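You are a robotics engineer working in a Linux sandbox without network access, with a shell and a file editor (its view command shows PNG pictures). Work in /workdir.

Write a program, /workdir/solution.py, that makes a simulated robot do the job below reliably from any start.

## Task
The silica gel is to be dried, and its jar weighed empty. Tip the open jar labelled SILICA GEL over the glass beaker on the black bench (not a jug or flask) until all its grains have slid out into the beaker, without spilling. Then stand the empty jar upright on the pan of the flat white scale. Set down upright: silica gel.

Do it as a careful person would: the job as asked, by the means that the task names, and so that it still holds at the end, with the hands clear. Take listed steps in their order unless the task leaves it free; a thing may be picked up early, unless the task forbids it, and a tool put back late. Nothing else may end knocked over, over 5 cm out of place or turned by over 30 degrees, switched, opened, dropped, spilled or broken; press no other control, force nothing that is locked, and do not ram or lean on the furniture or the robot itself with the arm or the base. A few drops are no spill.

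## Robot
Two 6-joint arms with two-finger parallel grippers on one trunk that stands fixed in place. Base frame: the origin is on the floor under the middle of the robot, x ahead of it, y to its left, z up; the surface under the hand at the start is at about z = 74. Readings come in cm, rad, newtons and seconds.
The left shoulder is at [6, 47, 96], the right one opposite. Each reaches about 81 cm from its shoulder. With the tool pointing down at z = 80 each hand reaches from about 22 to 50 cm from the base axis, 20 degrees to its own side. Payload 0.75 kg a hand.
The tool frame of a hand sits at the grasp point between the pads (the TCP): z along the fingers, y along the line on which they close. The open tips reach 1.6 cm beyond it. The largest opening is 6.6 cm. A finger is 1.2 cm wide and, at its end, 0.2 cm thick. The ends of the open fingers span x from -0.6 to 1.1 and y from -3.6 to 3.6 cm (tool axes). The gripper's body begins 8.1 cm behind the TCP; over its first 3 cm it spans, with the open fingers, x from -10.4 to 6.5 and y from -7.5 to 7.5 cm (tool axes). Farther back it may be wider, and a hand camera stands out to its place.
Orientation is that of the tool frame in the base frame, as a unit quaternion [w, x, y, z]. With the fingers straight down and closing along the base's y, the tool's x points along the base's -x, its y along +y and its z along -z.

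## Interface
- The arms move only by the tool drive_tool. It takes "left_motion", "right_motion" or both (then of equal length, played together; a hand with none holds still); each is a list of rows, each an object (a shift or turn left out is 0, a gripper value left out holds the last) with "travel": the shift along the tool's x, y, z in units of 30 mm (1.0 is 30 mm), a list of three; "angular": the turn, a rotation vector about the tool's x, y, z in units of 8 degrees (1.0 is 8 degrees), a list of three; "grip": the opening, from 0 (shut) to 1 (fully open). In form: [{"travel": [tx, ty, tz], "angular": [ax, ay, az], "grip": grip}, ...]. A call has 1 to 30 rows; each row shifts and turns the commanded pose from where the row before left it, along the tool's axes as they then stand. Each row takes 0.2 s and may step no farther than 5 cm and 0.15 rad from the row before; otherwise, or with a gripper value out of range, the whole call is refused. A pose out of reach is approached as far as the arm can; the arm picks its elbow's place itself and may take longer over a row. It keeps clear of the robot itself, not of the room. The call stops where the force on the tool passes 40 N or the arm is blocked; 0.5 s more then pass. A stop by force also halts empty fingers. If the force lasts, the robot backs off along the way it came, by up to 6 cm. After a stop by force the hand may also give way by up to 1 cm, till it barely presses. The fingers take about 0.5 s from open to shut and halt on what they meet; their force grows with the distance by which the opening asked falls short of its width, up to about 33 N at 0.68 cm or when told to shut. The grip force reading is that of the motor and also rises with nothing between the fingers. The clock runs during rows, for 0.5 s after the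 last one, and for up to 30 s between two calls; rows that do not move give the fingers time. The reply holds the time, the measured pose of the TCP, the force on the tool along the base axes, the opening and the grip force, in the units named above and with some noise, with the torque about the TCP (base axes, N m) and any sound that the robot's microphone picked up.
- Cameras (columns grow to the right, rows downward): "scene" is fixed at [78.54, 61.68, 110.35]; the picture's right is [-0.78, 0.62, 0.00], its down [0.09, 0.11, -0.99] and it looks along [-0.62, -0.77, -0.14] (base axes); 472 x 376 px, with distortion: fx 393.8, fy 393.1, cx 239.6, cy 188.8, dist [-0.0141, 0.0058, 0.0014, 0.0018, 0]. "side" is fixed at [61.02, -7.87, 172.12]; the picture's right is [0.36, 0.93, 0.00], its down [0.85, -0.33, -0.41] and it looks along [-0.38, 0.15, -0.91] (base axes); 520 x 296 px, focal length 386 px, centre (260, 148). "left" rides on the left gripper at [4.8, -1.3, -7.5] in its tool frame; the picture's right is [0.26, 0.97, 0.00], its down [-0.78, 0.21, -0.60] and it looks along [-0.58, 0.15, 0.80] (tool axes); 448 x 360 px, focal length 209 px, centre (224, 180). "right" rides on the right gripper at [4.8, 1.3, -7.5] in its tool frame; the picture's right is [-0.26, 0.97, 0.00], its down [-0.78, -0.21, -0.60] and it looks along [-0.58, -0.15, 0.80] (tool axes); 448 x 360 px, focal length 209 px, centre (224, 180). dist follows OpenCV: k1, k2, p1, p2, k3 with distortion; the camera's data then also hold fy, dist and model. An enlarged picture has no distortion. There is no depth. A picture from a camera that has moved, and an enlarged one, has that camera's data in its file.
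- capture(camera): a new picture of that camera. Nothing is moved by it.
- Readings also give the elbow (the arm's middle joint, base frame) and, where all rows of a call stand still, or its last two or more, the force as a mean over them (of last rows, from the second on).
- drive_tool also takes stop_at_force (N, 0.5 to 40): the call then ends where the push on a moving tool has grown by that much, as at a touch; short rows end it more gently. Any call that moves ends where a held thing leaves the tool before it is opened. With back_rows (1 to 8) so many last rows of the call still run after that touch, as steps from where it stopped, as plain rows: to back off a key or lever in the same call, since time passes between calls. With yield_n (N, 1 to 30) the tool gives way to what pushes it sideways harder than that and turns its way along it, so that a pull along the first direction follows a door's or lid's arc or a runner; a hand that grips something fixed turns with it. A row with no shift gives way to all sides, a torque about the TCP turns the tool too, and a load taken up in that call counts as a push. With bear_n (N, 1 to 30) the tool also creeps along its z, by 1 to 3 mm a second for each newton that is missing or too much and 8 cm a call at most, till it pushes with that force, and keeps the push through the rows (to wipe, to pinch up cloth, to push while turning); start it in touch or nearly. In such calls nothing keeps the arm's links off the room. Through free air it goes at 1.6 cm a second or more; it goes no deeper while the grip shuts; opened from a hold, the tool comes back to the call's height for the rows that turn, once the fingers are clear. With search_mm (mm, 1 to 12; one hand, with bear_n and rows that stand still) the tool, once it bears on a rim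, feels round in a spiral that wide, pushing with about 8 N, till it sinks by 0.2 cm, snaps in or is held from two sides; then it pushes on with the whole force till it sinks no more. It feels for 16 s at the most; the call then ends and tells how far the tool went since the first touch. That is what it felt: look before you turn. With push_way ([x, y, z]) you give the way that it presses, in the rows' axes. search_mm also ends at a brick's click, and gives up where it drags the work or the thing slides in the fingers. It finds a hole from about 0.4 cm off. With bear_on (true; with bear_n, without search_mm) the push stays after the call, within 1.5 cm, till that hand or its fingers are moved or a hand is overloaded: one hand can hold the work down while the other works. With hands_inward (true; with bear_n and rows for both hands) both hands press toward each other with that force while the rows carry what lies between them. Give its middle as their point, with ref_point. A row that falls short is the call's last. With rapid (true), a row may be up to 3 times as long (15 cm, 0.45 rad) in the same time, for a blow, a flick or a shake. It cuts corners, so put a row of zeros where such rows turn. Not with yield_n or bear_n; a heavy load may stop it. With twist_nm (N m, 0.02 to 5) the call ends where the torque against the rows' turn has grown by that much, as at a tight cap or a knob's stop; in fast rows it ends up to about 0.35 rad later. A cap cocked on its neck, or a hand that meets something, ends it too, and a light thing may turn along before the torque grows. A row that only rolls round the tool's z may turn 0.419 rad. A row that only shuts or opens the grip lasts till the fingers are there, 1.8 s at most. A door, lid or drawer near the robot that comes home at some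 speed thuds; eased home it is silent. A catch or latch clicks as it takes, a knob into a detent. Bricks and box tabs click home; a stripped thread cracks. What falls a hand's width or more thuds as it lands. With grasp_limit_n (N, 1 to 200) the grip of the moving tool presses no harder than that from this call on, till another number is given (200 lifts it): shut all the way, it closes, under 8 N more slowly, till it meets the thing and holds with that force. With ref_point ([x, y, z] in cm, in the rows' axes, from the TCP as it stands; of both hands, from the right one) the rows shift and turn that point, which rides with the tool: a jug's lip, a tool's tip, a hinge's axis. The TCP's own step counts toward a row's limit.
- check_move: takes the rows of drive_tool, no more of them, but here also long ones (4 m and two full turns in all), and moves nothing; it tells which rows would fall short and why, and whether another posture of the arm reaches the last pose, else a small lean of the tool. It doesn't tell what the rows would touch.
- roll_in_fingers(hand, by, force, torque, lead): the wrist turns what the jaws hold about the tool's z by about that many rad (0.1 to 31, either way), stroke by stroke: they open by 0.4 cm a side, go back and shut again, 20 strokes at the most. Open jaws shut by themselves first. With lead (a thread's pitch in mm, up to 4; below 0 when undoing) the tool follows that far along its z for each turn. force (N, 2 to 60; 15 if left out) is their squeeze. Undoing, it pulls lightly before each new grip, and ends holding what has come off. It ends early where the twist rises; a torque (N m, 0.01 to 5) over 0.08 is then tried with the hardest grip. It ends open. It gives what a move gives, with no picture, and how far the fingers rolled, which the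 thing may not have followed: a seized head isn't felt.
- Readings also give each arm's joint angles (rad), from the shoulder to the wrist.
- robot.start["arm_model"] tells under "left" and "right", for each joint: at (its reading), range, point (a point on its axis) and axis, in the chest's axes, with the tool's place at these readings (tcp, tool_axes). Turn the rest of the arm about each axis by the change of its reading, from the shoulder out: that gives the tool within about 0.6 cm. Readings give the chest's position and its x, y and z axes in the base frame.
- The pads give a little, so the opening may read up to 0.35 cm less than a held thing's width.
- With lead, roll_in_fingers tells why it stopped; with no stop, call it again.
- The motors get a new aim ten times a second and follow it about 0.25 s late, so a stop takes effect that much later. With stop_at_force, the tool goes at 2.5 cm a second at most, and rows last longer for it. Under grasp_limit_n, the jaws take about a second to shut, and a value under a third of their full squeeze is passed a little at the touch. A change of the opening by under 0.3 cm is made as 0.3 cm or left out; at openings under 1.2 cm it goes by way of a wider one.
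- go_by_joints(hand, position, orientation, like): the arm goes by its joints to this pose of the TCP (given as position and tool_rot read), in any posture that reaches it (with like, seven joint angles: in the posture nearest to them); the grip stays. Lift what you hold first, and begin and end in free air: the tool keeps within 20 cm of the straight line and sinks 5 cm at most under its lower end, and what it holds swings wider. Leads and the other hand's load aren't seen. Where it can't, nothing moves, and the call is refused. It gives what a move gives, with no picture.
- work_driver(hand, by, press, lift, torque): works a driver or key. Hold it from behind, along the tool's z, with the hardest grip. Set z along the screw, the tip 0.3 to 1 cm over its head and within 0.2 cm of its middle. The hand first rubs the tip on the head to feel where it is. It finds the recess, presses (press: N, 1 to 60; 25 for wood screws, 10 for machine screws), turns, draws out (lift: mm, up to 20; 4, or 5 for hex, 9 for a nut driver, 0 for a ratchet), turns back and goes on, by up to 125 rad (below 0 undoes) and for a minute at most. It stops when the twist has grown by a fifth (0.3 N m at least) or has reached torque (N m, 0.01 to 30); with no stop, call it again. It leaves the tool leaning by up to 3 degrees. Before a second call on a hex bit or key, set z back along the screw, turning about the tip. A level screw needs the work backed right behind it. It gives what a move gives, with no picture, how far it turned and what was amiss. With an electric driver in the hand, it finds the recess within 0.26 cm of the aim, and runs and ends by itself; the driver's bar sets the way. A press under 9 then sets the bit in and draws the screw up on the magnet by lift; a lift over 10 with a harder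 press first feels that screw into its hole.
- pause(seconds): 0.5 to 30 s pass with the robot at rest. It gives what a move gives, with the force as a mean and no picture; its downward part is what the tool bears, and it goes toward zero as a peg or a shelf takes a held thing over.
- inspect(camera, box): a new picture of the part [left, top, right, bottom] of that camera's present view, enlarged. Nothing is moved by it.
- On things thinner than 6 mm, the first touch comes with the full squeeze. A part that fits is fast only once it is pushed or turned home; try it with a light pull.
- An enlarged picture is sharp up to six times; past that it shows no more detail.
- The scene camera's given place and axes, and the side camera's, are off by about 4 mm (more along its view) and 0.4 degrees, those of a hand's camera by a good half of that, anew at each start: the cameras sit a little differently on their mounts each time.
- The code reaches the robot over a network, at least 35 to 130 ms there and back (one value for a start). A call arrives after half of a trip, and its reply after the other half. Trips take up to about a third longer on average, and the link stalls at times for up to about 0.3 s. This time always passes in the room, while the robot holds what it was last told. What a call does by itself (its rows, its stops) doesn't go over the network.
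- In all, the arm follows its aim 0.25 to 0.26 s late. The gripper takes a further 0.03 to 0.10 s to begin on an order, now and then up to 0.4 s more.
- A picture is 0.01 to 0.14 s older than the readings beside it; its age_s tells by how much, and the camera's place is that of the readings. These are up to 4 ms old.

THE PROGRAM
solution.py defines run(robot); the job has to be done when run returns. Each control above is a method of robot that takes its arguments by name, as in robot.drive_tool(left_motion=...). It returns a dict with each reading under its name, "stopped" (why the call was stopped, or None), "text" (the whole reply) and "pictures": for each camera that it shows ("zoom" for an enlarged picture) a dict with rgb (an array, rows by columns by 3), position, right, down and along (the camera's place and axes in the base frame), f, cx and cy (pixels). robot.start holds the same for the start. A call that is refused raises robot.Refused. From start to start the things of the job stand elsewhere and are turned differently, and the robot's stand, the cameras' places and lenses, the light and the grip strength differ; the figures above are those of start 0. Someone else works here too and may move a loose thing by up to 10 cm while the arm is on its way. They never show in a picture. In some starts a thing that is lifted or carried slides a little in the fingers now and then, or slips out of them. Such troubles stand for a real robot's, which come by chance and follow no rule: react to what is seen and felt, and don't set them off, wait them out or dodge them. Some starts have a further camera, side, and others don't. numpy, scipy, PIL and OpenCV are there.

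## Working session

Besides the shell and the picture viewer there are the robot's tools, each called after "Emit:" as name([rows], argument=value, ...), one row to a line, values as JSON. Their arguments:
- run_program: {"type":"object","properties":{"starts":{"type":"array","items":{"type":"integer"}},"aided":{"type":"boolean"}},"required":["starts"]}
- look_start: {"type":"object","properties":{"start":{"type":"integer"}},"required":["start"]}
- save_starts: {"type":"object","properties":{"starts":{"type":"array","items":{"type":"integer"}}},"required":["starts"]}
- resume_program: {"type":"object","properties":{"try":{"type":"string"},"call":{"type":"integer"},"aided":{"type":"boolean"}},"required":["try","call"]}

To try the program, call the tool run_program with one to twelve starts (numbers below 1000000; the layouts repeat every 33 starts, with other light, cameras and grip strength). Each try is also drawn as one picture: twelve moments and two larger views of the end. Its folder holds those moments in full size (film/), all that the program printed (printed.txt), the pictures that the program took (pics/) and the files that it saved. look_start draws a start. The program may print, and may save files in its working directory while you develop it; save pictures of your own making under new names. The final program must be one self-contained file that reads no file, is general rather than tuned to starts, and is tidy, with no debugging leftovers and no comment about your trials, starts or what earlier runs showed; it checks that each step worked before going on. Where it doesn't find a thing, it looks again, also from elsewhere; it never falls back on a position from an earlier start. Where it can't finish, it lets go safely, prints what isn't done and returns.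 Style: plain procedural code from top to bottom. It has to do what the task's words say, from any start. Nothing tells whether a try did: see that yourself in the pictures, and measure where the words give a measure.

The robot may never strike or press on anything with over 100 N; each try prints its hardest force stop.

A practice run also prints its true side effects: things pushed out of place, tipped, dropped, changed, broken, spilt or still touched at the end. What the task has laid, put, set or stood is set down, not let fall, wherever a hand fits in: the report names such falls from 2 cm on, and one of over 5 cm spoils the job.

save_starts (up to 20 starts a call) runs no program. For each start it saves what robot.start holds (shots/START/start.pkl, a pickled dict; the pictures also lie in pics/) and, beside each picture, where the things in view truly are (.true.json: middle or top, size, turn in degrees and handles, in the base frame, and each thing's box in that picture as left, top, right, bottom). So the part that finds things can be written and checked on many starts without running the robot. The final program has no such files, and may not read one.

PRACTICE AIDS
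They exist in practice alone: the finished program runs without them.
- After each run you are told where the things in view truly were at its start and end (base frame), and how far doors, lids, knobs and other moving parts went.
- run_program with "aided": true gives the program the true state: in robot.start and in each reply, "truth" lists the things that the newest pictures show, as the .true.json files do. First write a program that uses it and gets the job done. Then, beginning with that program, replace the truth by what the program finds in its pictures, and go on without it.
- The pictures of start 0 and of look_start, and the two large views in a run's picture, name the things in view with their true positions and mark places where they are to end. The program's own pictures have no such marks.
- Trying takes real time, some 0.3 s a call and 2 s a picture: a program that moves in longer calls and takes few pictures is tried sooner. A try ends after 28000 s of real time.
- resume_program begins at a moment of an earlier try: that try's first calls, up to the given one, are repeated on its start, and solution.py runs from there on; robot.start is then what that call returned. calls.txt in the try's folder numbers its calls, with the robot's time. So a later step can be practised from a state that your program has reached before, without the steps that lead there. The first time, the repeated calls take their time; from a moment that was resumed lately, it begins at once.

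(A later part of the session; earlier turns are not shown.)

```bash
cd /workdir; cat > lsstarts.py <<'E'
import pickle, json, glob, sys, os
for i in sorted(int(d) for d in os.listdir('shots')):
    s=pickle.load(open(f'shots/{i}/start.pkl','rb'))
    th={}
    for f in glob.glob(f'shots/{i}/pics/*.true.json'):
        for t in json.load(open(f))['things']: th[t['name']]=t
    print(i, list(s['pictures']), 'L',s['left_position'],'R',s['right_position'], 'chest', s['chest position'], 'scene', s['pictures']['scene']['position'], s['pictures']['scene']['rgb'].shape, s['pictures']['left']['rgb'].shape, s['pictures']['left']['f'])
    for n,t in th.items():
        if 'tare' in n: continue
        print('     ',n,t.get('centre',t.get('top')),t.get('size'),t.get('yaw'))
E
python3 lsstarts.py
```

```text
0 ['scene', 'right', 'left', 'side'] L [27.21, 10.17, 108.06] R [27.43, -9.47, 111.48] chest [-0.01, -0.0, 96.0] scene [ 78.54  61.68 110.35] (376, 472, 3) (360, 448, 3) 209.0
      silica gel jar [48.4, 5.0, 78.6] [6.0, 6.0, 9.3] 152.0
      lab beaker [44.8, 18.5, 78.7] [7.5, 7.1, 9.5] 144.0
      bench scale pan [32.3, -17.0, 75.8] [14.6, 14.0] -90.0
      bench scale [30.5, -17.0, 74.9] [17.0, 22.0, 1.8] -90.0
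      lab thermometer [21.0, 30.0, 74.5] [30.0, 1.1, 1.1] -90.0
      soapy water tray [47.8, -20.0, 76.1] [14.0, 8.8, 4.2] -90.0
1 ['scene', 'right', 'left', 'side'] L [26.73, 11.35, 112.56] R [27.3, -9.81, 108.08] chest [-0.0, -0.0, 96.01] scene [ 93.99  31.7  124.72] (376, 472, 3) (360, 448, 3) 209.0
      silica gel jar [43.0, 4.1, 78.6] [6.0, 6.0, 9.3] 105.0
      lab beaker [45.7, 13.7, 78.7] [7.5, 7.1, 9.5] -103.0
      bench scale pan [32.3, -17.0, 75.8] [14.6, 14.0] -90.0
      bench scale [30.5, -17.0, 74.9] [17.0, 22.0, 1.8] -90.0
      soapy water tray [47.8, -20.0, 76.1] [14.0, 8.8, 4.2] -90.0
      lab thermometer [21.0, 30.0, 74.5] [30.0, 1.1, 1.1] -90.0
      slit foam collar [66.5, -18.7, 90.7] None None
      foam pad [66.2, -18.4, 88.2] None None
2 ['scene', 'right', 'left', 'side'] L [27.12, 10.25, 108.03] R [30.21, -18.62, 113.13] chest [0.0, 0.01, 96.0] scene [100.     3.61 126.91] (376, 472, 3) (360, 448, 3) 209.0
      silica gel jar [45.1, -1.2, 78.6] [6.0, 6.0, 9.3] -72.0
      lab beaker [44.6, 10.1, 78.7] [7.5, 7.1, 9.5] -161.0
      bench scale pan [32.3, -17.0, 75.8] [14.6, 14.0] -90.0
      bench scale [30.5, -17.0, 74.9] [17.0, 22.0, 1.8] -90.0
      lab thermometer [21.0, 30.0, 74.5] [30.0, 1.1, 1.1] -90.0
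      soapy water tray [47.8, -20.0, 76.1] [14.0, 8.8, 4.2] -90.0
      slit foam collar [66.5, -18.7, 90.7] None None
      foam pad [66.2, -18.4, 88.2] None None
      ultrasonic cleaner lid [66.2, -19.6, 86.7] None None
      marker pen [55.5, 22.5, 74.9] [13.5, 2.0, 1.8] -82.0
3 ['scene', 'right', 'left', 'side'] L [31.55, 16.16, 108.16] R [27.2, -10.1, 111.76] chest [0.01, 0.0, 96.0] scene [101.77  44.86 119.77] (376, 472, 3) (360, 448, 3) 209.0
      silica gel jar [53.6, -0.5, 78.6] [6.0, 6.0, 9.3] -36.0
      lab beaker [50.6, 24.2, 78.7] [7.5, 7.1, 9.5] -55.0
      bench scale pan [37.3, -17.0, 75.8] [14.6, 14.0] -90.0
      lab thermometer [26.0, 30.0, 74.5] [30.0, 1.1, 1.1] -90.0
      bench scale [35.5, -17.0, 74.9] [17.0, 22.0, 1.8] -90.0
      marker pen [60.5, 22.5, 74.9] [13.5, 2.0, 1.8] -82.0
4 ['scene', 'right', 'left', 'side'] L [26.11, 12.67, 112.39] R [26.73, -11.44, 112.23] chest [0.0, 0.03, 96.01] scene [ 86.12  90.17 140.04] (376, 472, 3) (360, 448, 3) 209.0
      silica gel jar [48.9, 3.1, 78.6] [6.0, 6.0, 9.3] 89.0
      lab beaker [43.9, 17.9, 78.7] [7.5, 7.1, 9.5] -30.0
      bench scale pan [32.3, -17.0, 75.8] [14.6, 14.0] -90.0
      bench scale [30.5, -17.0, 74.9] [17.0, 22.0, 1.8] -90.0
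      lab thermometer [21.0, 30.0, 74.5] [30.0, 1.1, 1.1] -90.0
      soapy water tray [47.8, -20.0, 76.1] [14.0, 8.8, 4.2] -90.0
5 ['scene', 'right', 'left', 'side'] L [30.86, 17.51, 108.15] R [27.57, -8.86, 108.07] chest [-0.0, -0.0, 96.01] scene [ 54.82  71.74 120.34] (376, 472, 3) (360, 448, 3) 209.0
      silica gel jar [43.0, 6.4, 78.6] [6.0, 6.0, 9.3] -79.0
      lab beaker [44.7, 17.9, 78.7] [7.5, 7.1, 9.5] 44.0
      bench scale pan [32.3, -17.0, 75.8] [14.6, 14.0] -90.0
      bench scale [30.5, -17.0, 74.9] [17.0, 22.0, 1.8] -90.0
      lab thermometer [21.0, 30.0, 74.5] [30.0, 1.1, 1.1] -90.0
      soapy water tray [47.8, -20.0, 76.1] [14.0, 8.8, 4.2] -90.0
      marker pen [55.5, 22.5, 74.9] [13.5, 2.0, 1.8] -82.0
      slit foam collar [66.5, -18.7, 90.7] None None
      foam pad [66.2, -18.4, 88.2] None None
6 ['scene', 'right', 'left', 'side'] L [34.21, 24.17, 108.22] R [28.91, -2.84, 107.91] chest [-0.0, -0.0, 95.99] scene [ 65.84 -64.51 121.9 ] (376, 472, 3) (360, 448, 3) 209.0
      silica gel jar [50.9, 11.2, 78.6] [6.0, 6.0, 9.3] 94.0
      lab beaker [49.3, 29.8, 78.7] [7.5, 7.1, 9.5] 172.0
      bench scale pan [37.3, -12.0, 75.8] [14.6, 14.0] -90.0
      bench scale [35.5, -12.0, 74.9] [17.0, 22.0, 1.8] -90.0
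      lab thermometer [26.0, 35.0, 74.5] [30.0, 1.1, 1.1] -90.0
      marker pen [60.5, 27.5, 74.9] [13.5, 2.0, 1.8] -82.0
      soapy water tray [52.8, -15.0, 76.1] [14.0, 8.8, 4.2] -90.0
7 ['scene', 'right', 'left', 'side'] L [27.33, 9.7, 108.12] R [26.46, -11.96, 108.16] chest [-0.0, 0.01, 95.99] scene [ 62.95  75.92 128.53] (376, 472, 3) (360, 448, 3) 209.0
      silica gel jar [52.2, -8.3, 78.6] [6.0, 6.0, 9.3] 87.0
      lab beaker [48.9, 28.4, 78.7] [7.5, 7.1, 9.5] 3.0
      bench scale pan [37.3, -17.0, 75.8] [14.6, 14.0] -90.0
      bench scale [35.5, -17.0, 74.9] [17.0, 22.0, 1.8] -90.0
      lab thermometer [26.0, 30.0, 74.5] [30.0, 1.1, 1.1] -90.0
      soapy water tray [52.8, -20.0, 76.1] [14.0, 8.8, 4.2] -90.0
8 ['scene', 'right', 'left', 'side'] L [28.04, 7.36, 108.05] R [30.5, -18.06, 108.2] chest [-0.0, -0.02, 96.02] scene [ 19.71  62.9  117.65] (376, 472, 3) (360, 448, 3) 209.0
      silica gel jar [43.2, -8.2, 78.6] [6.0, 6.0, 9.3] 121.0
      lab beaker [45.7, 2.5, 78.7] [7.5, 7.1, 9.5] -157.0
      bench scale pan [32.3, -22.0, 75.8] [14.6, 14.0] -90.0
      bench scale [30.5, -22.0, 74.9] [17.0, 22.0, 1.8] -90.0
      soapy water tray [47.8, -25.0, 76.1] [14.0, 8.8, 4.2] -90.0
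      lab thermometer [21.0, 25.0, 74.5] [30.0, 1.1, 1.1] -90.0
      slit foam collar [66.5, -23.7, 90.7] None None
      foam pad [66.2, -23.4, 88.2] None None
      ultrasonic cleaner lid [66.2, -24.6, 86.7] None None
      ultrasonic cleaner start key [65.4, -14.3, 81.5] None None
      marker pen [55.5, 17.5, 74.9] [13.5, 2.0, 1.8] -82.0
9 ['scene', 'right', 'left', 'side'] L [26.42, 12.12, 108.13] R [27.41, -9.52, 108.09] chest [-0.0, -0.01, 96.01] scene [ 46.63  75.51 120.24] (376, 472, 3) (360, 448, 3) 209.0
      silica gel jar [47.4, -1.5, 78.6] [6.0, 6.0, 9.3] 3.0
      lab beaker [44.2, 19.7, 78.7] [7.5, 7.1, 9.5] 27.0
      bench scale pan [32.3, -17.0, 75.8] [14.6, 14.0] -90.0
      bench scale [30.5, -17.0, 74.9] [17.0, 22.0, 1.8] -90.0
      lab thermometer [21.0, 30.0, 74.5] [30.0, 1.1, 1.1] -90.0
      soapy water tray [47.8, -20.0, 76.1] [14.0, 8.8, 4.2] -90.0
      slit foam collar [66.5, -18.6, 90.7] None None
      foam pad [66.2, -18.4, 88.2] None None
10 ['scene', 'right', 'left', 'side'] L [27.5, 9.4, 111.09] R [38.33, -26.84, 108.18] chest [0.0, 0.01, 95.99] scene [ 63.75  58.76 118.39] (376, 472, 3) (360, 448, 3) 209.0
      silica gel jar [53.6, -9.2, 78.6] [6.0, 6.0, 9.3] 88.0
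      lab beaker [50.6, 5.1, 78.7] [7.5, 7.1, 9.5] 90.0
      bench scale pan [37.3, -22.0, 75.8] [14.6, 14.0] -90.0
      bench scale [35.5, -22.0, 74.9] [17.0, 22.0, 1.8] -90.0
      soapy water tray [52.8, -25.0, 76.1] [14.0, 8.8, 4.2] -90.0
      slit foam collar [71.5, -23.6, 90.7] None None
      foam pad [71.2, -23.4, 88.2] None None
      ultrasonic cleaner lid [71.2, -24.6, 86.7] None None
      lab thermometer [26.0, 25.0, 74.5] [30.0, 1.1, 1.1] -90.0
      measuring jug [59.0, -50.0, 81.2] [17.3, 12.0, 14.5] -70.0
      ultrasonic cleaner start key [70.4, -14.3, 81.5] None None
      ultrasonic cleaner [72.1, -24.4, 80.2] [20.0, 25.0, 12.5] -91.0
11 ['scene', 'right', 'left', 'side'] L [26.13, 12.67, 108.11] R [26.55, -11.72, 111.65] chest [-0.0, -0.0, 96.0] scene [ 52.79 -74.59 118.35] (376, 472, 3) (360, 448, 3) 209.0
      silica gel jar [51.2, -7.3, 78.6] [6.0, 6.0, 9.3] -85.0
      lab beaker [51.6, 26.6, 78.7] [7.5, 7.1, 9.5] -46.0
      bench scale pan [37.3, -17.0, 75.8] [14.6, 14.0] -90.0
      bench scale [35.5, -17.0, 74.9] [17.0, 22.0, 1.8] -90.0
      lab thermometer [26.0, 30.0, 74.5] [30.0, 1.1, 1.1] -90.0
12 ['scene', 'right', 'left', 'side'] L [30.8, 17.53, 108.14] R [27.58, -9.08, 108.13] chest [-0.0, 0.0, 96.0] scene [ 89.4   95.58 131.67] (376, 472, 3) (360, 448, 3) 209.0
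      silica gel jar [45.4, 5.4, 78.6] [6.0, 6.0, 9.3] 103.0
      lab beaker [43.4, 23.0, 78.7] [7.5, 7.1, 9.5] 24.0
      bench scale pan [32.3, -17.0, 75.8] [14.6, 14.0] -90.0
      bench scale [30.5, -17.0, 74.9] [17.0, 22.0, 1.8] -90.0
      lab thermometer [21.0, 30.0, 74.5] [30.0, 1.1, 1.1] -90.0
      soapy water tray [47.8, -20.0, 76.1] [14.0, 8.8, 4.2] -90.0
      marker pen [55.5, 22.5, 74.9] [13.5, 2.0, 1.8] -82.0
      slit foam collar [66.5, -18.7, 90.7] None None
      foam pad [66.2, -18.4, 88.2] None None
13 ['scene', 'right', 'left', 'side'] L [26.69, 11.5, 112.42] R [26.46, -11.85, 108.1] chest [-0.02, -0.0, 96.01] scene [ 48.26  73.58 116.29] (376, 472, 3) (360, 448, 3) 209.0
      silica gel jar [50.2, 4.3, 78.6] [6.0, 6.0, 9.3] 70.0
      lab beaker [45.2, 16.3, 78.7] [7.5, 7.1, 9.5] 15.0
      bench scale pan [32.3, -12.0, 75.8] [14.6, 14.0] -90.0
      bench scale [30.5, -12.0, 74.9] [17.0, 22.0, 1.8] -90.0
      soapy water tray [47.8, -15.0, 76.1] [14.0, 8.8, 4.2] -90.0
      slit foam collar [66.5, -13.7, 90.7] None None
      foam pad [66.2, -13.4, 88.2] None None
      lab thermometer [21.0, 35.0, 74.5] [30.0, 1.1, 1.1] -90.0
      ultrasonic cleaner lid [66.2, -14.6, 86.7] None None
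14 ['scene', 'right', 'left', 'side'] L [26.78, 11.26, 108.12] R [26.81, -11.06, 108.07] chest [0.01, -0.01, 96.0] scene [ 96.5   36.31 132.39] (376, 472, 3) (360, 448, 3) 209.0
      silica gel jar [48.2, -11.8, 78.6] [6.0, 6.0, 9.3] -110.0
      lab beaker [43.1, 23.9, 78.7] [7.5, 7.1, 9.5] 99.0
      bench scale pan [32.3, -22.0, 75.8] [14.6, 14.0] -90.0
      bench scale [30.5, -22.0, 74.9] [17.0, 22.0, 1.8] -90.0
      lab thermometer [21.0, 25.0, 74.5] [30.0, 1.1, 1.1] -90.0
      soapy water tray [47.8, -25.0, 76.1] [14.0, 8.8, 4.2] -90.0
      marker pen [55.5, 17.5, 74.9] [13.5, 2.0, 1.8] -82.0
      slit foam collar [66.5, -23.7, 90.7] None None
15 ['scene', 'right', 'left', 'side'] L [27.04, 22.88, 114.79] R [28.7, -4.26, 107.97] chest [0.01, -0.0, 95.99] scene [ 48.65 -67.87 125.12] (376, 472, 3) (360, 448, 3) 209.0
      silica gel jar [48.0, 10.3, 78.6] [6.0, 6.0, 9.3] 43.0
      lab beaker [43.9, 27.4, 78.7] [7.5, 7.1, 9.5] -153.0
      bench scale pan [32.3, -12.0, 75.8] [14.6, 14.0] -90.0
      bench scale [30.5, -12.0, 74.9] [17.0, 22.0, 1.8] -90.0
      soapy water tray [47.8, -15.0, 76.1] [14.0, 8.8, 4.2] -90.0
      lab thermometer [21.0, 35.0, 74.5] [30.0, 1.1, 1.1] -90.0
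      slit foam collar [66.5, -13.6, 90.7] None None
      foam pad [66.2, -13.4, 88.2] None None
      ultrasonic cleaner lid [66.2, -14.6, 86.7] None None
16 ['scene', 'right', 'left', 'side'] L [26.19, 12.31, 108.14] R [26.53, -11.77, 108.13] chest [0.01, 0.0, 96.01] scene [102.09  12.84 130.63] (376, 472, 3) (360, 448, 3) 209.0
      silica gel jar [50.1, 2.5, 78.6] [6.0, 6.0, 9.3] -149.0
      lab beaker [51.0, 13.1, 78.7] [7.5, 7.1, 9.5] -8.0
      bench scale pan [32.3, -12.0, 75.8] [14.6, 14.0] -90.0
      bench scale [30.5, -12.0, 74.9] [17.0, 22.0, 1.8] -90.0
      soapy water tray [47.8, -15.0, 76.1] [14.0, 8.8, 4.2] -90.0
      lab thermometer [21.0, 35.0, 74.5] [30.0, 1.1, 1.1] -90.0
      slit foam collar [66.5, -13.6, 90.7] None None
      foam pad [66.2, -13.4, 88.2] None None
      ultrasonic cleaner lid [66.2, -14.6, 86.7] None None
17 ['scene', 'right', 'left', 'side'] L [26.27, 12.37, 108.12] R [27.79, -8.32, 111.38] chest [0.0, -0.01, 96.0] scene [ 51.1  -70.75 130.48] (376, 472, 3) (360, 448, 3) 209.0
      silica gel jar [46.2, 1.3, 78.6] [6.0, 6.0, 9.3] -50.0
      lab beaker [44.6, 17.4, 78.7] [7.5, 7.1, 9.5] 172.0
      bench scale pan [32.3, -17.0, 75.8] [14.6, 14.0] -90.0
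      bench scale [30.5, -17.0, 74.9] [17.0, 22.0, 1.8] -90.0
      lab thermometer [21.0, 30.0, 74.5] [30.0, 1.1, 1.1] -90.0
      soapy water tray [47.8, -20.0, 76.1] [14.0, 8.8, 4.2] -90.0
      slit foam collar [66.5, -18.6, 90.7] None None
18 ['scene', 'right', 'left', 'side'] L [29.47, 19.75, 114.1] R [28.04, -7.36, 107.97] chest [-0.0, -0.01, 95.97] scene [ 68.79  71.63 119.35] (376, 472, 3) (360, 448, 3) 209.0
      silica gel jar [44.1, 3.2, 78.6] [6.0, 6.0, 9.3] -48.0
      lab beaker [46.5, 24.7, 78.7] [7.5, 7.1, 9.5] -13.0
      bench scale pan [32.3, -12.0, 75.8] [14.6, 14.0] -90.0
      bench scale [30.5, -12.0, 74.9] [17.0, 22.0, 1.8] -90.0
      soapy water tray [47.8, -15.0, 76.1] [14.0, 8.8, 4.2] -90.0
      slit foam collar [66.5, -13.7, 90.7] None None
      lab thermometer [21.0, 35.0, 74.5] [30.0, 1.1, 1.1] -90.0
      foam pad [66.2, -13.4, 88.2] None None
      ultrasonic cleaner lid [66.2, -14.6, 86.7] None None
19 ['scene', 'right', 'left', 'side'] L [28.13, 21.64, 113.93] R [28.57, -5.02, 108.0] chest [-0.01, -0.01, 96.0] scene [ 95.62 -33.63 127.11] (376, 472, 3) (360, 448, 3) 209.0
      silica gel jar [50.8, 12.5, 78.6] [6.0, 6.0, 9.3] 57.0
      lab beaker [44.0, 28.5, 78.7] [7.5, 7.1, 9.5] 108.0
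      bench scale pan [32.3, -12.0, 75.8] [14.6, 14.0] -90.0
      bench scale [30.5, -12.0, 74.9] [17.0, 22.0, 1.8] -90.0
      soapy water tray [47.8, -15.0, 76.1] [14.0, 8.8, 4.2] -90.0
      lab thermometer [21.0, 35.0, 74.5] [30.0, 1.1, 1.1] -90.0
      slit foam collar [66.5, -13.6, 90.7] None None
      foam pad [66.2, -13.4, 88.2] None None
      ultrasonic cleaner lid [66.2, -14.6, 86.7] None None
20 ['scene', 'right', 'left', 'side'] L [26.22, 12.35, 108.08] R [26.49, -11.91, 108.14] chest [0.02, -0.0, 96.0] scene [ 71.76  67.03 122.03] (376, 472, 3) (360, 448, 3) 209.0
      silica gel jar [46.7, -7.0, 78.6] [6.0, 6.0, 9.3] -71.0
      lab beaker [44.5, 23.7, 78.7] [7.5, 7.1, 9.5] -85.0
      bench scale pan [32.3, -17.0, 75.8] [14.6, 14.0] -90.0
      bench scale [30.5, -17.0, 74.9] [17.0, 22.0, 1.8] -90.0
      lab thermometer [21.0, 30.0, 74.5] [30.0, 1.1, 1.1] -90.0
      soapy water tray [47.8, -20.0, 76.1] [14.0, 8.8, 4.2] -90.0
      slit foam collar [66.5, -18.7, 90.7] None None
21 ['scene', 'right', 'left', 'side'] L [31.15, 16.92, 110.87] R [26.48, -11.78, 108.09] chest [-0.01, 0.01, 96.0] scene [ 73.01  72.43 123.69] (376, 472, 3) (360, 448, 3) 209.0
      silica gel jar [48.7, -4.8, 78.6] [6.0, 6.0, 9.3] 146.0
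      lab beaker [44.3, 29.3, 78.7] [7.5, 7.1, 9.5] -54.0
      bench scale pan [32.3, -17.0, 75.8] [14.6, 14.0] -90.0
      bench scale [30.5, -17.0, 74.9] [17.0, 22.0, 1.8] -90.0
      soapy water tray [47.8, -20.0, 76.1] [14.0, 8.8, 4.2] -90.0
      lab thermometer [21.0, 30.0, 74.5] [30.0, 1.1, 1.1] -90.0
      slit foam collar [66.5, -18.7, 90.7] None None
      foam pad [66.2, -18.4, 88.2] None None
      marker pen [55.5, 22.5, 74.9] [13.5, 2.0, 1.8] -82.0
      ultrasonic cleaner lid [66.2, -19.6, 86.7] None None
22 ['scene', 'right', 'left', 'side'] L [26.93, 10.82, 108.1] R [26.19, -12.52, 111.36] chest [0.0, 0.01, 95.99] scene [ 60.91  65.52 131.4 ] (376, 472, 3) (360, 448, 3) 209.0
      silica gel jar [47.4, 0.8, 78.6] [6.0, 6.0, 9.3] -85.0
      lab beaker [43.8, 18.5, 78.7] [7.5, 7.1, 9.5] 138.0
      bench scale pan [32.3, -17.0, 75.8] [14.6, 14.0] -90.0
      bench scale [30.5, -17.0, 74.9] [17.0, 22.0, 1.8] -90.0
      lab thermometer [21.0, 30.0, 74.5] [30.0, 1.1, 1.1] -90.0
      soapy water tray [47.8, -20.0, 76.1] [14.0, 8.8, 4.2] -90.0
23 ['scene', 'right', 'left', 'side'] L [26.94, 10.87, 108.13] R [27.13, -10.29, 108.08] chest [0.0, 0.01, 96.01] scene [ 36.03 105.75 140.43] (376, 472, 3) (360, 448, 3) 209.0
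      silica gel jar [46.7, 6.6, 78.6] [6.0, 6.0, 9.3] 147.0
      lab beaker [44.7, 17.5, 78.7] [7.5, 7.1, 9.5] -35.0
      bench scale pan [32.3, -17.0, 75.8] [14.6, 14.0] -90.0
      bench scale [30.5, -17.0, 74.9] [17.0, 22.0, 1.8] -90.0
      lab thermometer [21.0, 30.0, 74.5] [30.0, 1.1, 1.1] -90.0
      soapy water tray [47.8, -20.0, 76.1] [14.0, 8.8, 4.2] -90.0
      slit foam collar [66.5, -18.7, 90.7] None None
      foam pad [66.2, -18.4, 88.2] None None
24 ['scene', 'right', 'left', 'side'] L [30.42, 18.16, 111.29] R [27.41, -9.43, 108.07] chest [0.01, -0.01, 96.0] scene [ 87.83  94.68 123.27] (376, 472, 3) (360, 448, 3) 209.0
      silica gel jar [49.8, 4.2, 78.6] [6.0, 6.0, 9.3] 6.0
      lab beaker [43.1, 17.4, 78.7] [7.5, 7.1, 9.5] -149.0
      bench scale pan [32.3, -17.0, 75.8] [14.6, 14.0] -90.0
      bench scale [30.5, -17.0, 74.9] [17.0, 22.0, 1.8] -90.0
      lab thermometer [21.0, 30.0, 74.5] [30.0, 1.1, 1.1] -90.0
      soapy water tray [47.8, -20.0, 76.1] [14.0, 8.8, 4.2] -90.0
      slit foam collar [66.5, -18.6, 90.7] None None
      marker pen [55.5, 22.5, 74.9] [13.5, 2.0, 1.8] -82.0
      foam pad [66.2, -18.4, 88.2] None None
25 ['scene', 'right', 'left', 'side'] L [26.82, 11.09, 108.11] R [27.97, -7.67, 108.05] chest [0.0, -0.01, 96.0] scene [ 50.6  -73.55 123.66] (376, 472, 3) (360, 448, 3) 209.0
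      silica gel jar [43.0, 5.3, 78.6] [6.0, 6.0, 9.3] 107.0
      lab beaker [43.1, 16.8, 78.7] [7.5, 7.1, 9.5] 48.0
      bench scale pan [32.3, -17.0, 75.8] [14.6, 14.0] -90.0
      bench scale [30.5, -17.0, 74.9] [17.0, 22.0, 1.8] -90.0
      lab thermometer [21.0, 30.0, 74.5] [30.0, 1.1, 1.1] -90.0
      soapy water tray [47.8, -20.0, 76.1] [14.0, 8.8, 4.2] -90.0
      slit foam collar [66.5, -18.6, 90.7] None None
      foam pad [66.2, -18.4, 88.2] None None
26 ['scene', 'right', 'left', 'side'] L [31.01, 17.16, 108.07] R [28.78, -3.77, 108.03] chest [-0.01, 0.01, 96.0] scene [ 89.87  58.39 131.76] (376, 472, 3) (360, 448, 3) 209.0
      silica gel jar [52.7, 6.9, 78.6] [6.0, 6.0, 9.3] -107.0
      lab beaker [49.2, 29.7, 78.7] [7.5, 7.1, 9.5] -24.0
      bench scale pan [37.3, -12.0, 75.8] [14.6, 14.0] -90.0
      bench scale [35.5, -12.0, 74.9] [17.0, 22.0, 1.8] -90.0
      lab thermometer [26.0, 35.0, 74.5] [30.0, 1.1, 1.1] -90.0
      soapy water tray [52.8, -15.0, 76.1] [14.0, 8.8, 4.2] -90.0
27 ['scene', 'right', 'left', 'side'] L [28.17, 6.88, 108.07] R [29.72, -19.32, 112.29] chest [-0.01, -0.0, 95.99] scene [ 70.65  57.17 111.05] (376, 472, 3) (360, 448, 3) 209.0
      silica gel jar [44.2, -2.6, 78.6] [6.0, 6.0, 9.3] 51.0
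      lab beaker [45.0, 8.4, 78.7] [7.5, 7.1, 9.5] -97.0
      bench scale pan [32.3, -17.0, 75.8] [14.6, 14.0] -90.0
      bench scale [30.5, -17.0, 74.9] [17.0, 22.0, 1.8] -90.0
      lab thermometer [21.0, 30.0, 74.5] [30.0, 1.1, 1.1] -90.0
      soapy water tray [47.8, -20.0, 76.1] [14.0, 8.8, 4.2] -90.0
      slit foam collar [66.5, -18.7, 90.7] None None
      foam pad [66.2, -18.4, 88.2] None None
      ultrasonic cleaner lid [66.2, -19.6, 86.7] None None
28 ['scene', 'right', 'left', 'side'] L [28.91, 2.68, 108.0] R [27.22, -22.64, 115.0] chest [-0.01, 0.01, 96.01] scene [ 73.66  46.02 125.84] (376, 472, 3) (360, 448, 3) 209.0
      silica gel jar [49.2, -9.1, 78.6] [6.0, 6.0, 9.3] 158.0
      lab beaker [43.7, 2.2, 78.7] [7.5, 7.1, 9.5] 93.0
      bench scale pan [32.3, -22.0, 75.8] [14.6, 14.0] -90.0
      bench scale [30.5, -22.0, 74.9] [17.0, 22.0, 1.8] -90.0
      lab thermometer [21.0, 25.0, 74.5] [30.0, 1.1, 1.1] -90.0
      soapy water tray [47.8, -25.0, 76.1] [14.0, 8.8, 4.2] -90.0
29 ['scene', 'right', 'left', 'side'] L [31.78, 27.17, 112.55] R [28.82, -3.36, 107.99] chest [-0.01, -0.02, 96.0] scene [ 91.3   59.73 132.27] (376, 472, 3) (360, 448, 3) 209.0
      silica gel jar [48.9, 10.3, 78.6] [6.0, 6.0, 9.3] 174.0
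      lab beaker [52.6, 32.9, 78.7] [7.5, 7.1, 9.5] 9.0
      bench scale pan [37.3, -12.0, 75.8] [14.6, 14.0] -90.0
      bench scale [35.5, -12.0, 74.9] [17.0, 22.0, 1.8] -90.0
      lab thermometer [26.0, 35.0, 74.5] [30.0, 1.1, 1.1] -90.0
      soapy water tray [52.8, -15.0, 76.1] [14.0, 8.8, 4.2] -90.0
30 ['scene', 'right', 'left', 'side'] L [26.38, 12.06, 108.11] R [27.08, -10.4, 108.1] chest [0.0, 0.01, 96.01] scene [ 87.61  46.3  128.47] (376, 472, 3) (360, 448, 3) 209.0
      silica gel jar [44.7, 0.4, 78.6] [6.0, 6.0, 9.3] -102.0
      lab beaker [45.3, 19.8, 78.7] [7.5, 7.1, 9.5] 159.0
      bench scale pan [32.3, -17.0, 75.8] [14.6, 14.0] -90.0
      bench scale [30.5, -17.0, 74.9] [17.0, 22.0, 1.8] -90.0
      lab thermometer [21.0, 30.0, 74.5] [30.0, 1.1, 1.1] -90.0
      soapy water tray [47.8, -20.0, 76.1] [14.0, 8.8, 4.2] -90.0
      slit foam collar [66.5, -18.7, 90.7] None None
      foam pad [66.2, -18.4, 88.2] None None
31 ['scene', 'right', 'left', 'side'] L [27.75, 8.56, 108.02] R [31.34, -16.53, 108.14] chest [0.01, 0.0, 96.0] scene [ 60.19  59.54 126.89] (376, 472, 3) (360, 448, 3) 209.0
      silica gel jar [44.2, -0.2, 78.6] [6.0, 6.0, 9.3] 96.0
      lab beaker [46.8, 8.8, 78.7] [7.5, 7.1, 9.5] 175.0
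      bench scale pan [32.3, -17.0, 75.8] [14.6, 14.0] -90.0
      bench scale [30.5, -17.0, 74.9] [17.0, 22.0, 1.8] -90.0
      soapy water tray [47.8, -20.0, 76.1] [14.0, 8.8, 4.2] -90.0
      slit foam collar [66.5, -18.7, 90.7] None None
      lab thermometer [21.0, 30.0, 74.5] [30.0, 1.1, 1.1] -90.0
      foam pad [66.2, -18.4, 88.2] None None
      ultrasonic cleaner lid [66.2, -19.6, 86.7] None None
      ultrasonic cleaner start key [65.4, -9.3, 81.5] None None
32 ['scene', 'right', 'left', 'side'] L [35.74, 28.63, 110.5] R [28.94, -1.96, 108.0] chest [0.0, -0.0, 95.99] scene [ 66.11  81.46 119.27] (376, 472, 3) (360, 448, 3) 209.0
      silica gel jar [43.6, 11.3, 78.6] [6.0, 6.0, 9.3] 152.0
      lab beaker [44.3, 33.9, 78.7] [7.5, 7.1, 9.5] 17.0
      bench scale pan [32.3, -12.0, 75.8] [14.6, 14.0] -90.0
      bench scale [30.5, -12.0, 74.9] [17.0, 22.0, 1.8] -90.0
      lab thermometer [21.0, 35.0, 74.5] [30.0, 1.1, 1.1] -90.0
      soapy water tray [47.8, -15.0, 76.1] [14.0, 8.8, 4.2] -90.0
      front organiser lid [59.7, 52.7, 89.6] None None
      marker pen [55.5, 27.5, 74.9] [13.5, 2.0, 1.8] -82.0
      slit foam collar [66.5, -13.7, 90.7] None None
      foam pad [66.2, -13.4, 88.2] None None
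      second organiser lid [65.4, 52.7, 89.6] None None
      ultrasonic cleaner lid [66.2, -14.6, 86.7] None None
      lid [49.0, 61.0, 82.9] [5.1, 5.1, 1.5] -90.0
      ultrasonic cleaner start key [65.4, -4.3, 81.5] None None
33 ['scene', 'right', 'left', 'side'] L [30.64, 17.92, 113.29] R [26.4, -11.98, 112.15] chest [0.02, 0.02, 96.01] scene [ 71.66  61.19 127.63] (376, 472, 3) (360, 448, 3) 209.0
      silica gel jar [48.4, 5.0, 78.6] [6.0, 6.0, 9.3] 153.0
      lab beaker [44.8, 18.5, 78.7] [7.5, 7.1, 9.5] 144.0
      bench scale pan [32.3, -17.0, 75.8] [14.6, 14.0] -90.0
      bench scale [30.5, -17.0, 74.9] [17.0, 22.0, 1.8] -90.0
      lab thermometer [21.0, 30.0, 74.5] [30.0, 1.1, 1.1] -90.0
      soapy water tray [47.8, -20.0, 76.1] [14.0, 8.8, 4.2] -90.0
34 ['scene', 'right', 'left', 'side'] L [27.25, 10.07, 108.05] R [31.72, -15.76, 108.1] chest [0.0, -0.01, 96.02] scene [-23.99 -53.98 126.23] (376, 472, 3) (360, 448, 3) 209.0
      silica gel jar [43.0, 4.1, 78.6] [6.0, 6.0, 9.3] 105.0
      lab beaker [45.7, 13.7, 78.7] [7.5, 7.1, 9.5] -103.0
      bench scale pan [32.3, -17.0, 75.8] [14.6, 14.0] -90.0
      bench scale [30.5, -17.0, 74.9] [17.0, 22.0, 1.8] -90.0
      soapy water tray [47.8, -20.0, 76.1] [14.0, 8.8, 4.2] -90.0
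      lab thermometer [21.0, 30.0, 74.5] [30.0, 1.1, 1.1] -90.0
      slit foam collar [66.5, -18.7, 90.7] None None
      foam pad [66.2, -18.4, 88.2] None None
      ultrasonic cleaner lid [66.2, -19.6, 86.7] None None
35 ['scene', 'right', 'left', 'side'] L [27.29, 9.95, 108.09] R [30.6, -17.89, 111.79] chest [0.0, -0.02, 96.0] scene [ 68.16  56.76 123.46] (376, 472, 3) (360, 448, 3) 209.0
      silica gel jar [45.1, -1.2, 78.6] [6.0, 6.0, 9.3] -72.0
      lab beaker [44.6, 10.1, 78.7] [7.5, 7.1, 9.5] -161.0
      bench scale pan [32.3, -17.0, 75.8] [14.6, 14.0] -90.0
      bench scale [30.5, -17.0, 74.9] [17.0, 22.0, 1.8] -90.0
      lab thermometer [21.0, 30.0, 74.5] [30.0, 1.1, 1.1] -90.0
      soapy water tray [47.8, -20.0, 76.1] [14.0, 8.8, 4.2] -90.0
      slit foam collar [66.5, -18.7, 90.7] None None
      foam pad [66.2, -18.4, 88.2] None None
      ultrasonic cleaner lid [66.2, -19.6, 86.7] None None
      marker pen [55.5, 22.5, 74.9] [13.5, 2.0, 1.8] -82.0
36 ['scene', 'right', 'left', 'side'] L [31.79, 15.72, 108.13] R [26.81, -11.12, 110.92] chest [0.01, 0.01, 96.01] scene [ 21.69  77.97 127.39] (376, 472, 3) (360, 448, 3) 209.0
      silica gel jar [53.6, -0.5, 78.6] [6.0, 6.0, 9.3] -36.0
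      lab beaker [50.6, 24.2, 78.7] [7.5, 7.1, 9.5] -55.0
      bench scale pan [37.3, -17.0, 75.8] [14.6, 14.0] -90.0
      lab thermometer [26.0, 30.0, 74.5] [30.0, 1.1, 1.1] -90.0
      bench scale [35.5, -17.0, 74.9] [17.0, 22.0, 1.8] -90.0
      marker pen [60.5, 22.5, 74.9] [13.5, 2.0, 1.8] -82.0
37 ['scene', 'right', 'left', 'side'] L [27.2, 10.11, 108.11] R [27.76, -8.46, 110.89] chest [0.01, 0.02, 96.0] scene [  61.48 -105.36  132.98] (376, 472, 3) (360, 448, 3) 209.0
      silica gel jar [48.9, 3.1, 78.6] [6.0, 6.0, 9.3] 89.0
      lab beaker [43.9, 17.9, 78.7] [7.5, 7.1, 9.5] -30.0
      bench scale pan [32.3, -17.0, 75.8] [14.6, 14.0] -90.0
      bench scale [30.5, -17.0, 74.9] [17.0, 22.0, 1.8] -90.0
      lab thermometer [21.0, 30.0, 74.5] [30.0, 1.1, 1.1] -90.0
      soapy water tray [47.8, -20.0, 76.1] [14.0, 8.8, 4.2] -90.0
38 ['scene', 'right', 'left', 'side'] L [26.46, 11.99, 108.14] R [26.47, -11.74, 111.58] chest [0.02, -0.01, 96.01] scene [105.77  77.52 132.99] (376, 472, 3) (360, 448, 3) 209.0
      silica gel jar [43.0, 6.4, 78.6] [6.0, 6.0, 9.3] -79.0
      lab beaker [44.7, 17.9, 78.7] [7.5, 7.1, 9.5] 44.0
      bench scale pan [32.3, -17.0, 75.8] [14.6, 14.0] -90.0
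      bench scale [30.5, -17.0, 74.9] [17.0, 22.0, 1.8] -90.0
      lab thermometer [21.0, 30.0, 74.5] [30.0, 1.1, 1.1] -90.0
      soapy water tray [47.8, -20.0, 76.1] [14.0, 8.8, 4.2] -90.0
39 ['scene', 'right', 'left', 'side'] L [39.86, 29.33, 108.21] R [28.86, -3.23, 107.95] chest [-0.01, -0.01, 96.0] scene [ 32.57  84.66 125.58] (376, 472, 3) (360, 448, 3) 209.0
      silica gel jar [50.9, 11.2, 78.6] [6.0, 6.0, 9.3] 94.0
      lab beaker [49.3, 29.8, 78.7] [7.5, 7.1, 9.5] 172.0
      bench scale pan [37.3, -12.0, 75.8] [14.6, 14.0] -90.0
      bench scale [35.5, -12.0, 74.9] [17.0, 22.0, 1.8] -90.0
      lab thermometer [26.0, 35.0, 74.5] [30.0, 1.1, 1.1] -90.0
      front organiser lid [64.7, 52.7, 89.6] None None
      marker pen [60.5, 27.5, 74.9] [13.5, 2.0, 1.8] -82.0
      lid [54.0, 61.0, 82.9] [5.1, 5.1, 1.5] -90.0
      second organiser lid [70.4, 52.7, 89.6] None None
      soapy water tray [52.8, -15.0, 76.1] [14.0, 8.8, 4.2] -90.0
```

```bash
cd /workdir; mkdir -p v; cat > mont.py <<'E'
import sys, cv2, numpy as np
def mont(ims, cols, scale=1.0):
    h=max(i.shape[0] for i in ims); w=max(i.shape[1] for i in ims)
    rows=(len(ims)+cols-1)//cols
    M=np.zeros((rows*h,cols*w,3),np.uint8)
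    for k,i in enumerate(ims):
        M[(k//cols)*h:(k//cols)*h+i.shape[0],(k%cols)*w:(k%cols)*w+i.shape[1]]=i
    if scale!=1: M=cv2.resize(M,None,fx=scale,fy=scale,interpolation=cv2.INTER_CUBIC if scale>1 else cv2.INTER_AREA)
    return M
if __name__=='__main__':
    out,cols,scale=sys.argv[1],int(sys.argv[2]),float(sys.argv[3])
    ims=[]
    for f in sys.argv[4:]:
        im=cv2.imread(f)
        cv2.putText(im,f[-32:],(2,12),cv2.FONT_HERSHEY_SIMPLEX,0.4,(0,255,0),1)
        ims.append(im)
    cv2.imwrite(out,mont(ims,cols,scale))
E
python3 mont.py v/a.png 3 1 shots/{1,2,3,7,8,10,14,20,31}/pics/000_side.png; python3 mont.py v/b.png 3 1 shots/{1,2,3,7,8,10,14,20,31}/pics/000_scene.png; python3 mont.py v/c.png 3 1 shots/{1,2,3,7,8,10,14,20,31}/pics/000_left.png
```

```text
(no output)
```

View /workdir/v/a.png

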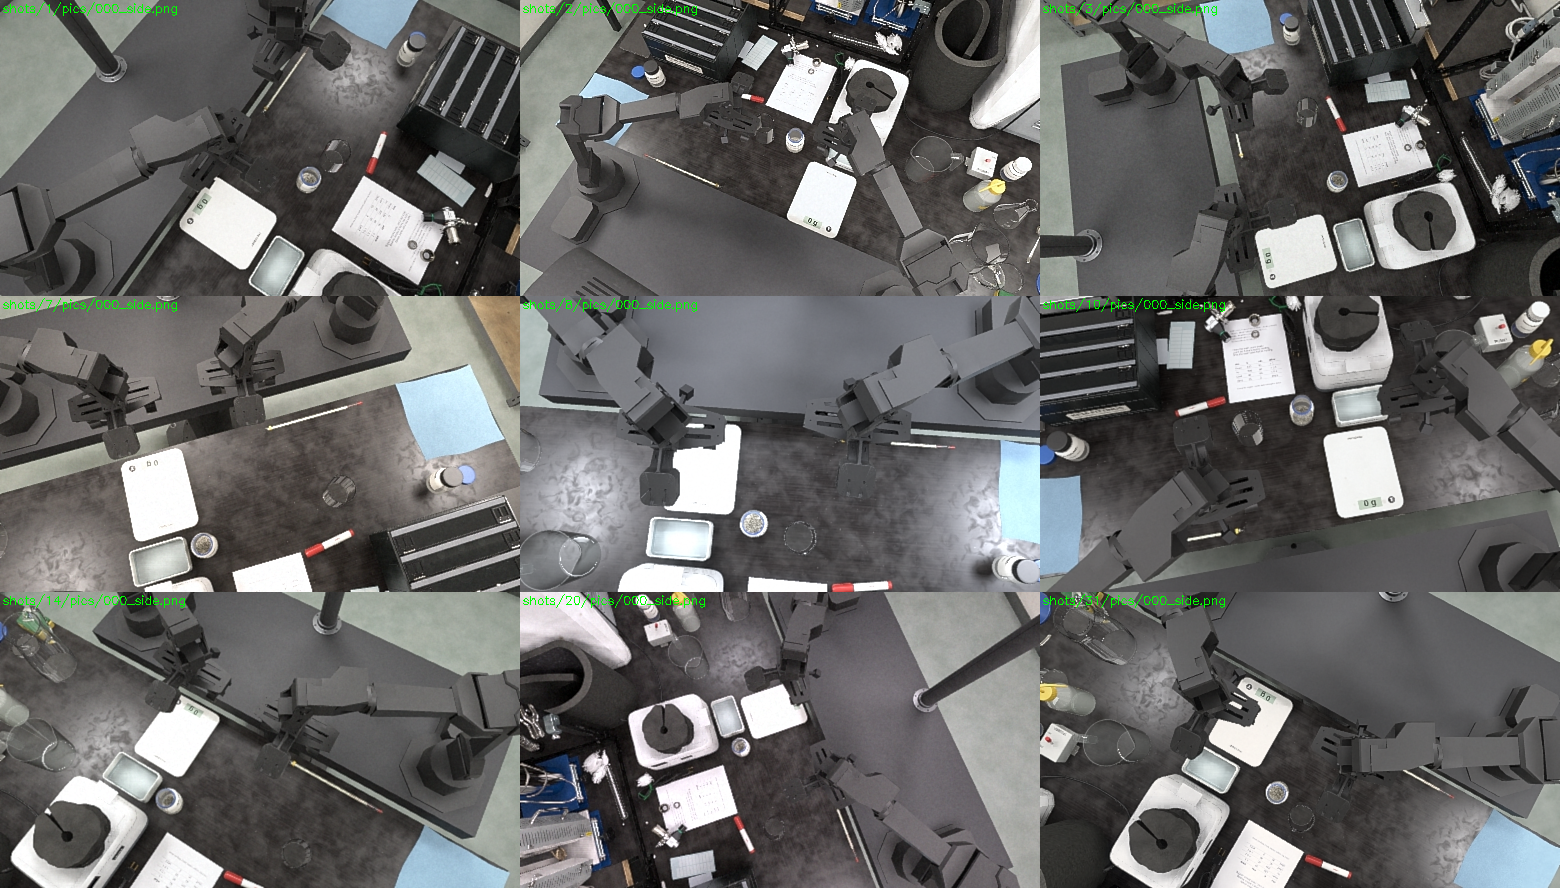

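View /workdir/v/b.png

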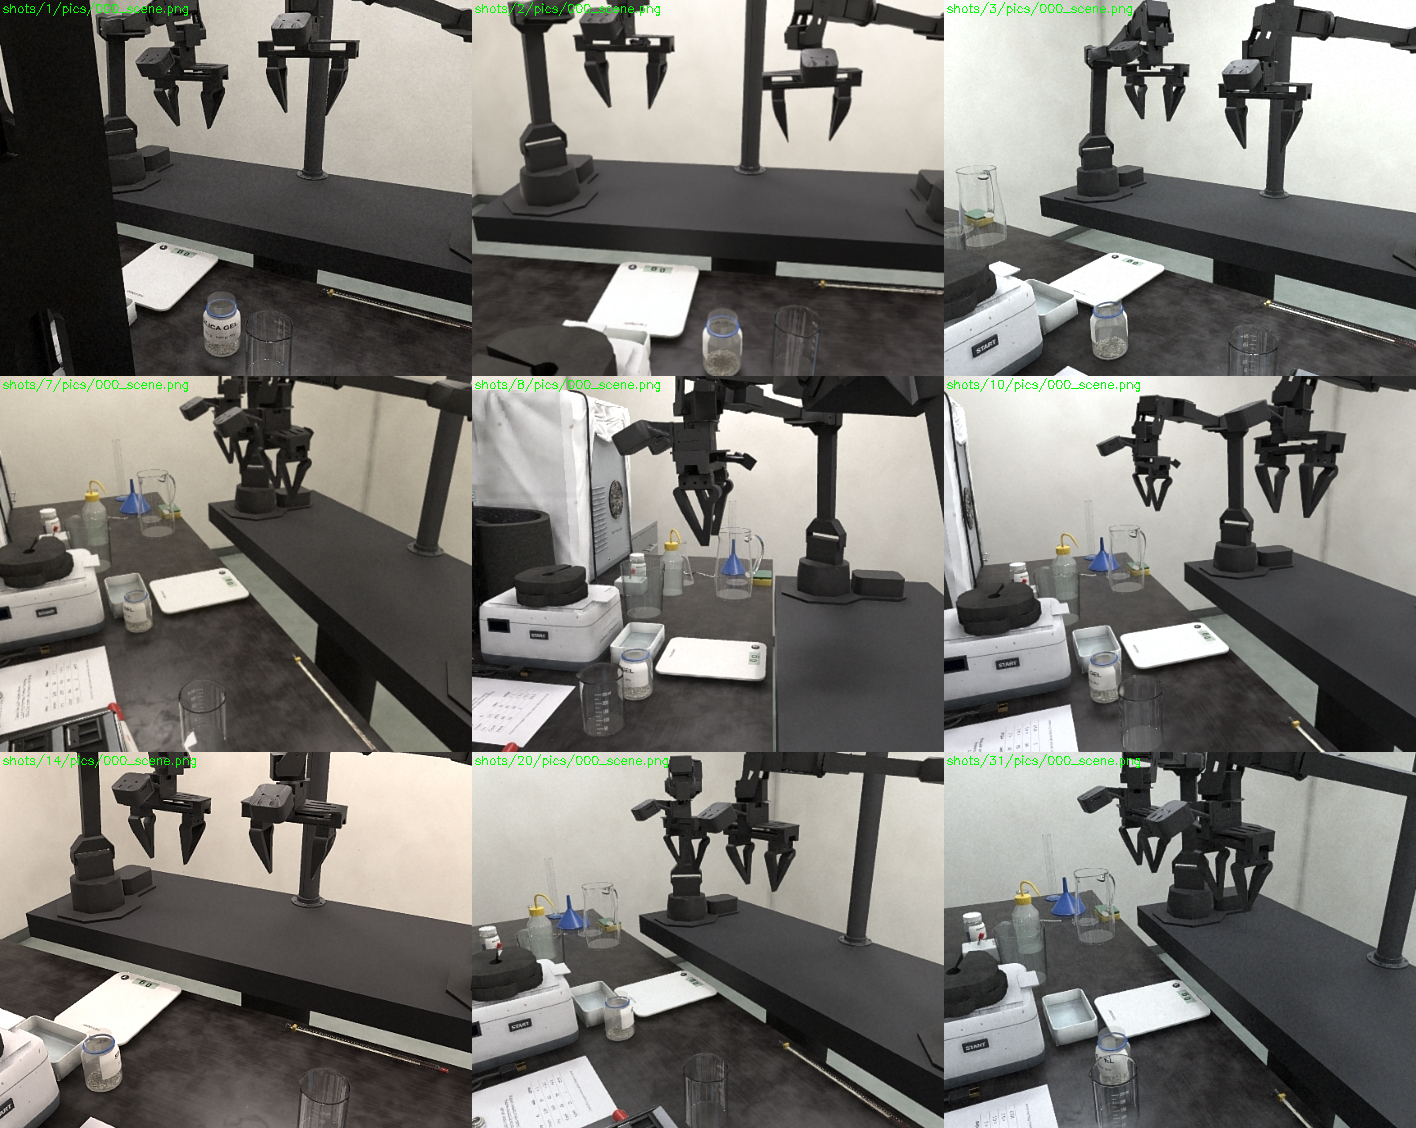

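View /workdir/v/c.png

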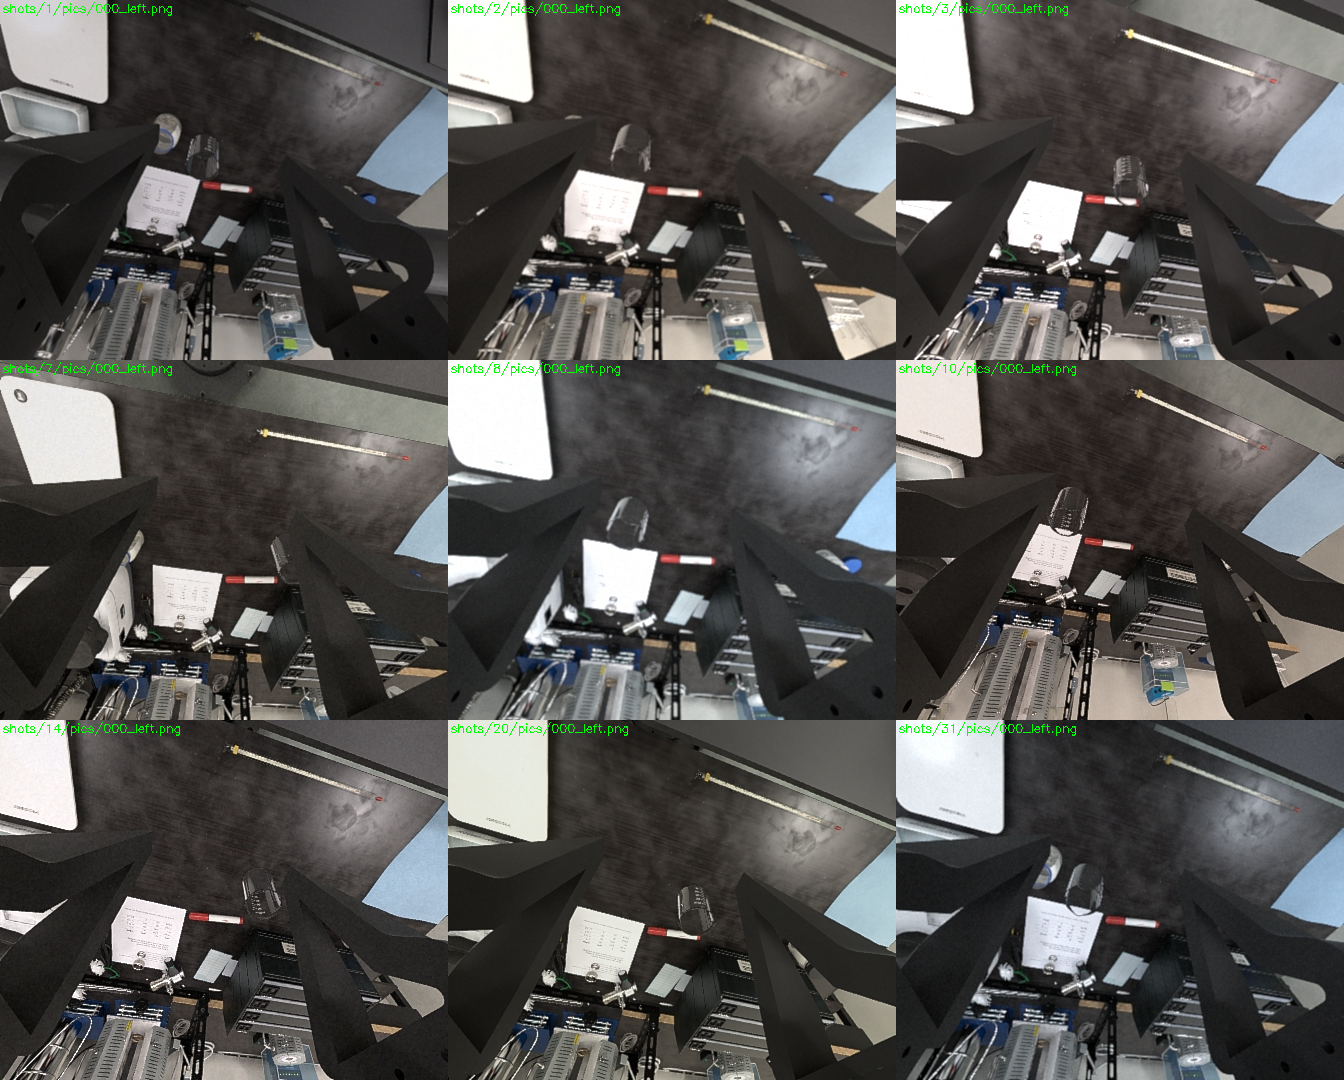

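```bash
cd /workdir; cat > solution.py <<'E'
import numpy as np, pickle, time
from scipy.spatial.transform import Rotation as Rot

def q2R(q): return Rot.from_quat([q[1],q[2],q[3],q[0]]).as_matrix()
def R2q(R):
    q=Rot.from_matrix(R).as_quat(); return [float(q[3]),float(q[0]),float(q[1]),float(q[2])]
def tool(yaw,pitch,roll=0):
    z=np.array([np.cos(pitch)*np.cos(yaw),np.cos(pitch)*np.sin(yaw),-np.sin(pitch)])
    y=np.array([-np.sin(yaw),np.cos(yaw),0]); x=np.cross(y,z)
    return np.c_[x,y,z]@Rot.from_rotvec([0,0,roll]).as_matrix()
def proj(c,P):
    d=np.asarray(P)-c['position']; z=d@c['along']
    return np.array([c['cx']+c['f']*(d@c['right'])/z,c['cy']+c['f']*(d@c['down'])/z])
def run(robot):
    s=robot.start
    T={t['name']:t for t in s['truth']}
    print(s['truth'])
    jar=np.array(T['silica gel jar']['centre']); bk=np.array(T['lab beaker']['centre'])
    for cam in ('scene','side'):
        for P in (jar,bk):
            u,v=proj(s['pictures'][cam],P)
            r=robot.inspect(camera=cam,box=[int(u-40),int(v-40),int(u+40),min(int(v+40),s['pictures'][cam]['rgb'].shape[0])])
            z=r['pictures']['zoom']; print({k:(x if k!='rgb' else x.shape) for k,x in z.items()})
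    print(r['text'])
    yaw=np.arctan2(jar[1]-47,jar[0]-6)
    R=tool(yaw,np.radians(45))
    p=jar-R[:,2]*18
    r=robot.go_by_joints(hand='left',position=list(map(float,p)),orientation=R2q(R))
    print(p,R2q(R)); print(r['text']); print(r.keys())
    r=robot.capture(camera='left'); print(r['text']); print(r.keys()); print(r['truth'])
    for k in range(3):
        r=robot.drive_tool(left_motion=[{'travel':[0,0,0]}]*2)
        print(r['left_position'],r['left_tool_rot'],r['time_s'],list(r['pictures']))
    print(r['text'])
    for k in range(3):
        r=robot.drive_tool(left_motion=[{'travel':[0,0,0.5]}]*2)
        print(r['left_position'],r['left_tool_rot'],r['time_s'],p+R[:,2]*3*(k+1))
        r=robot.capture(camera='left')
    r=robot.inspect(camera='left',box=[112,90,336,270])
    r=robot.capture(camera='scene')
    r=robot.capture(camera='side')
    r=robot.check_move(left_motion=[{'travel':[0,0,10]}]); print(r)
E
```

```text
(no output)
```

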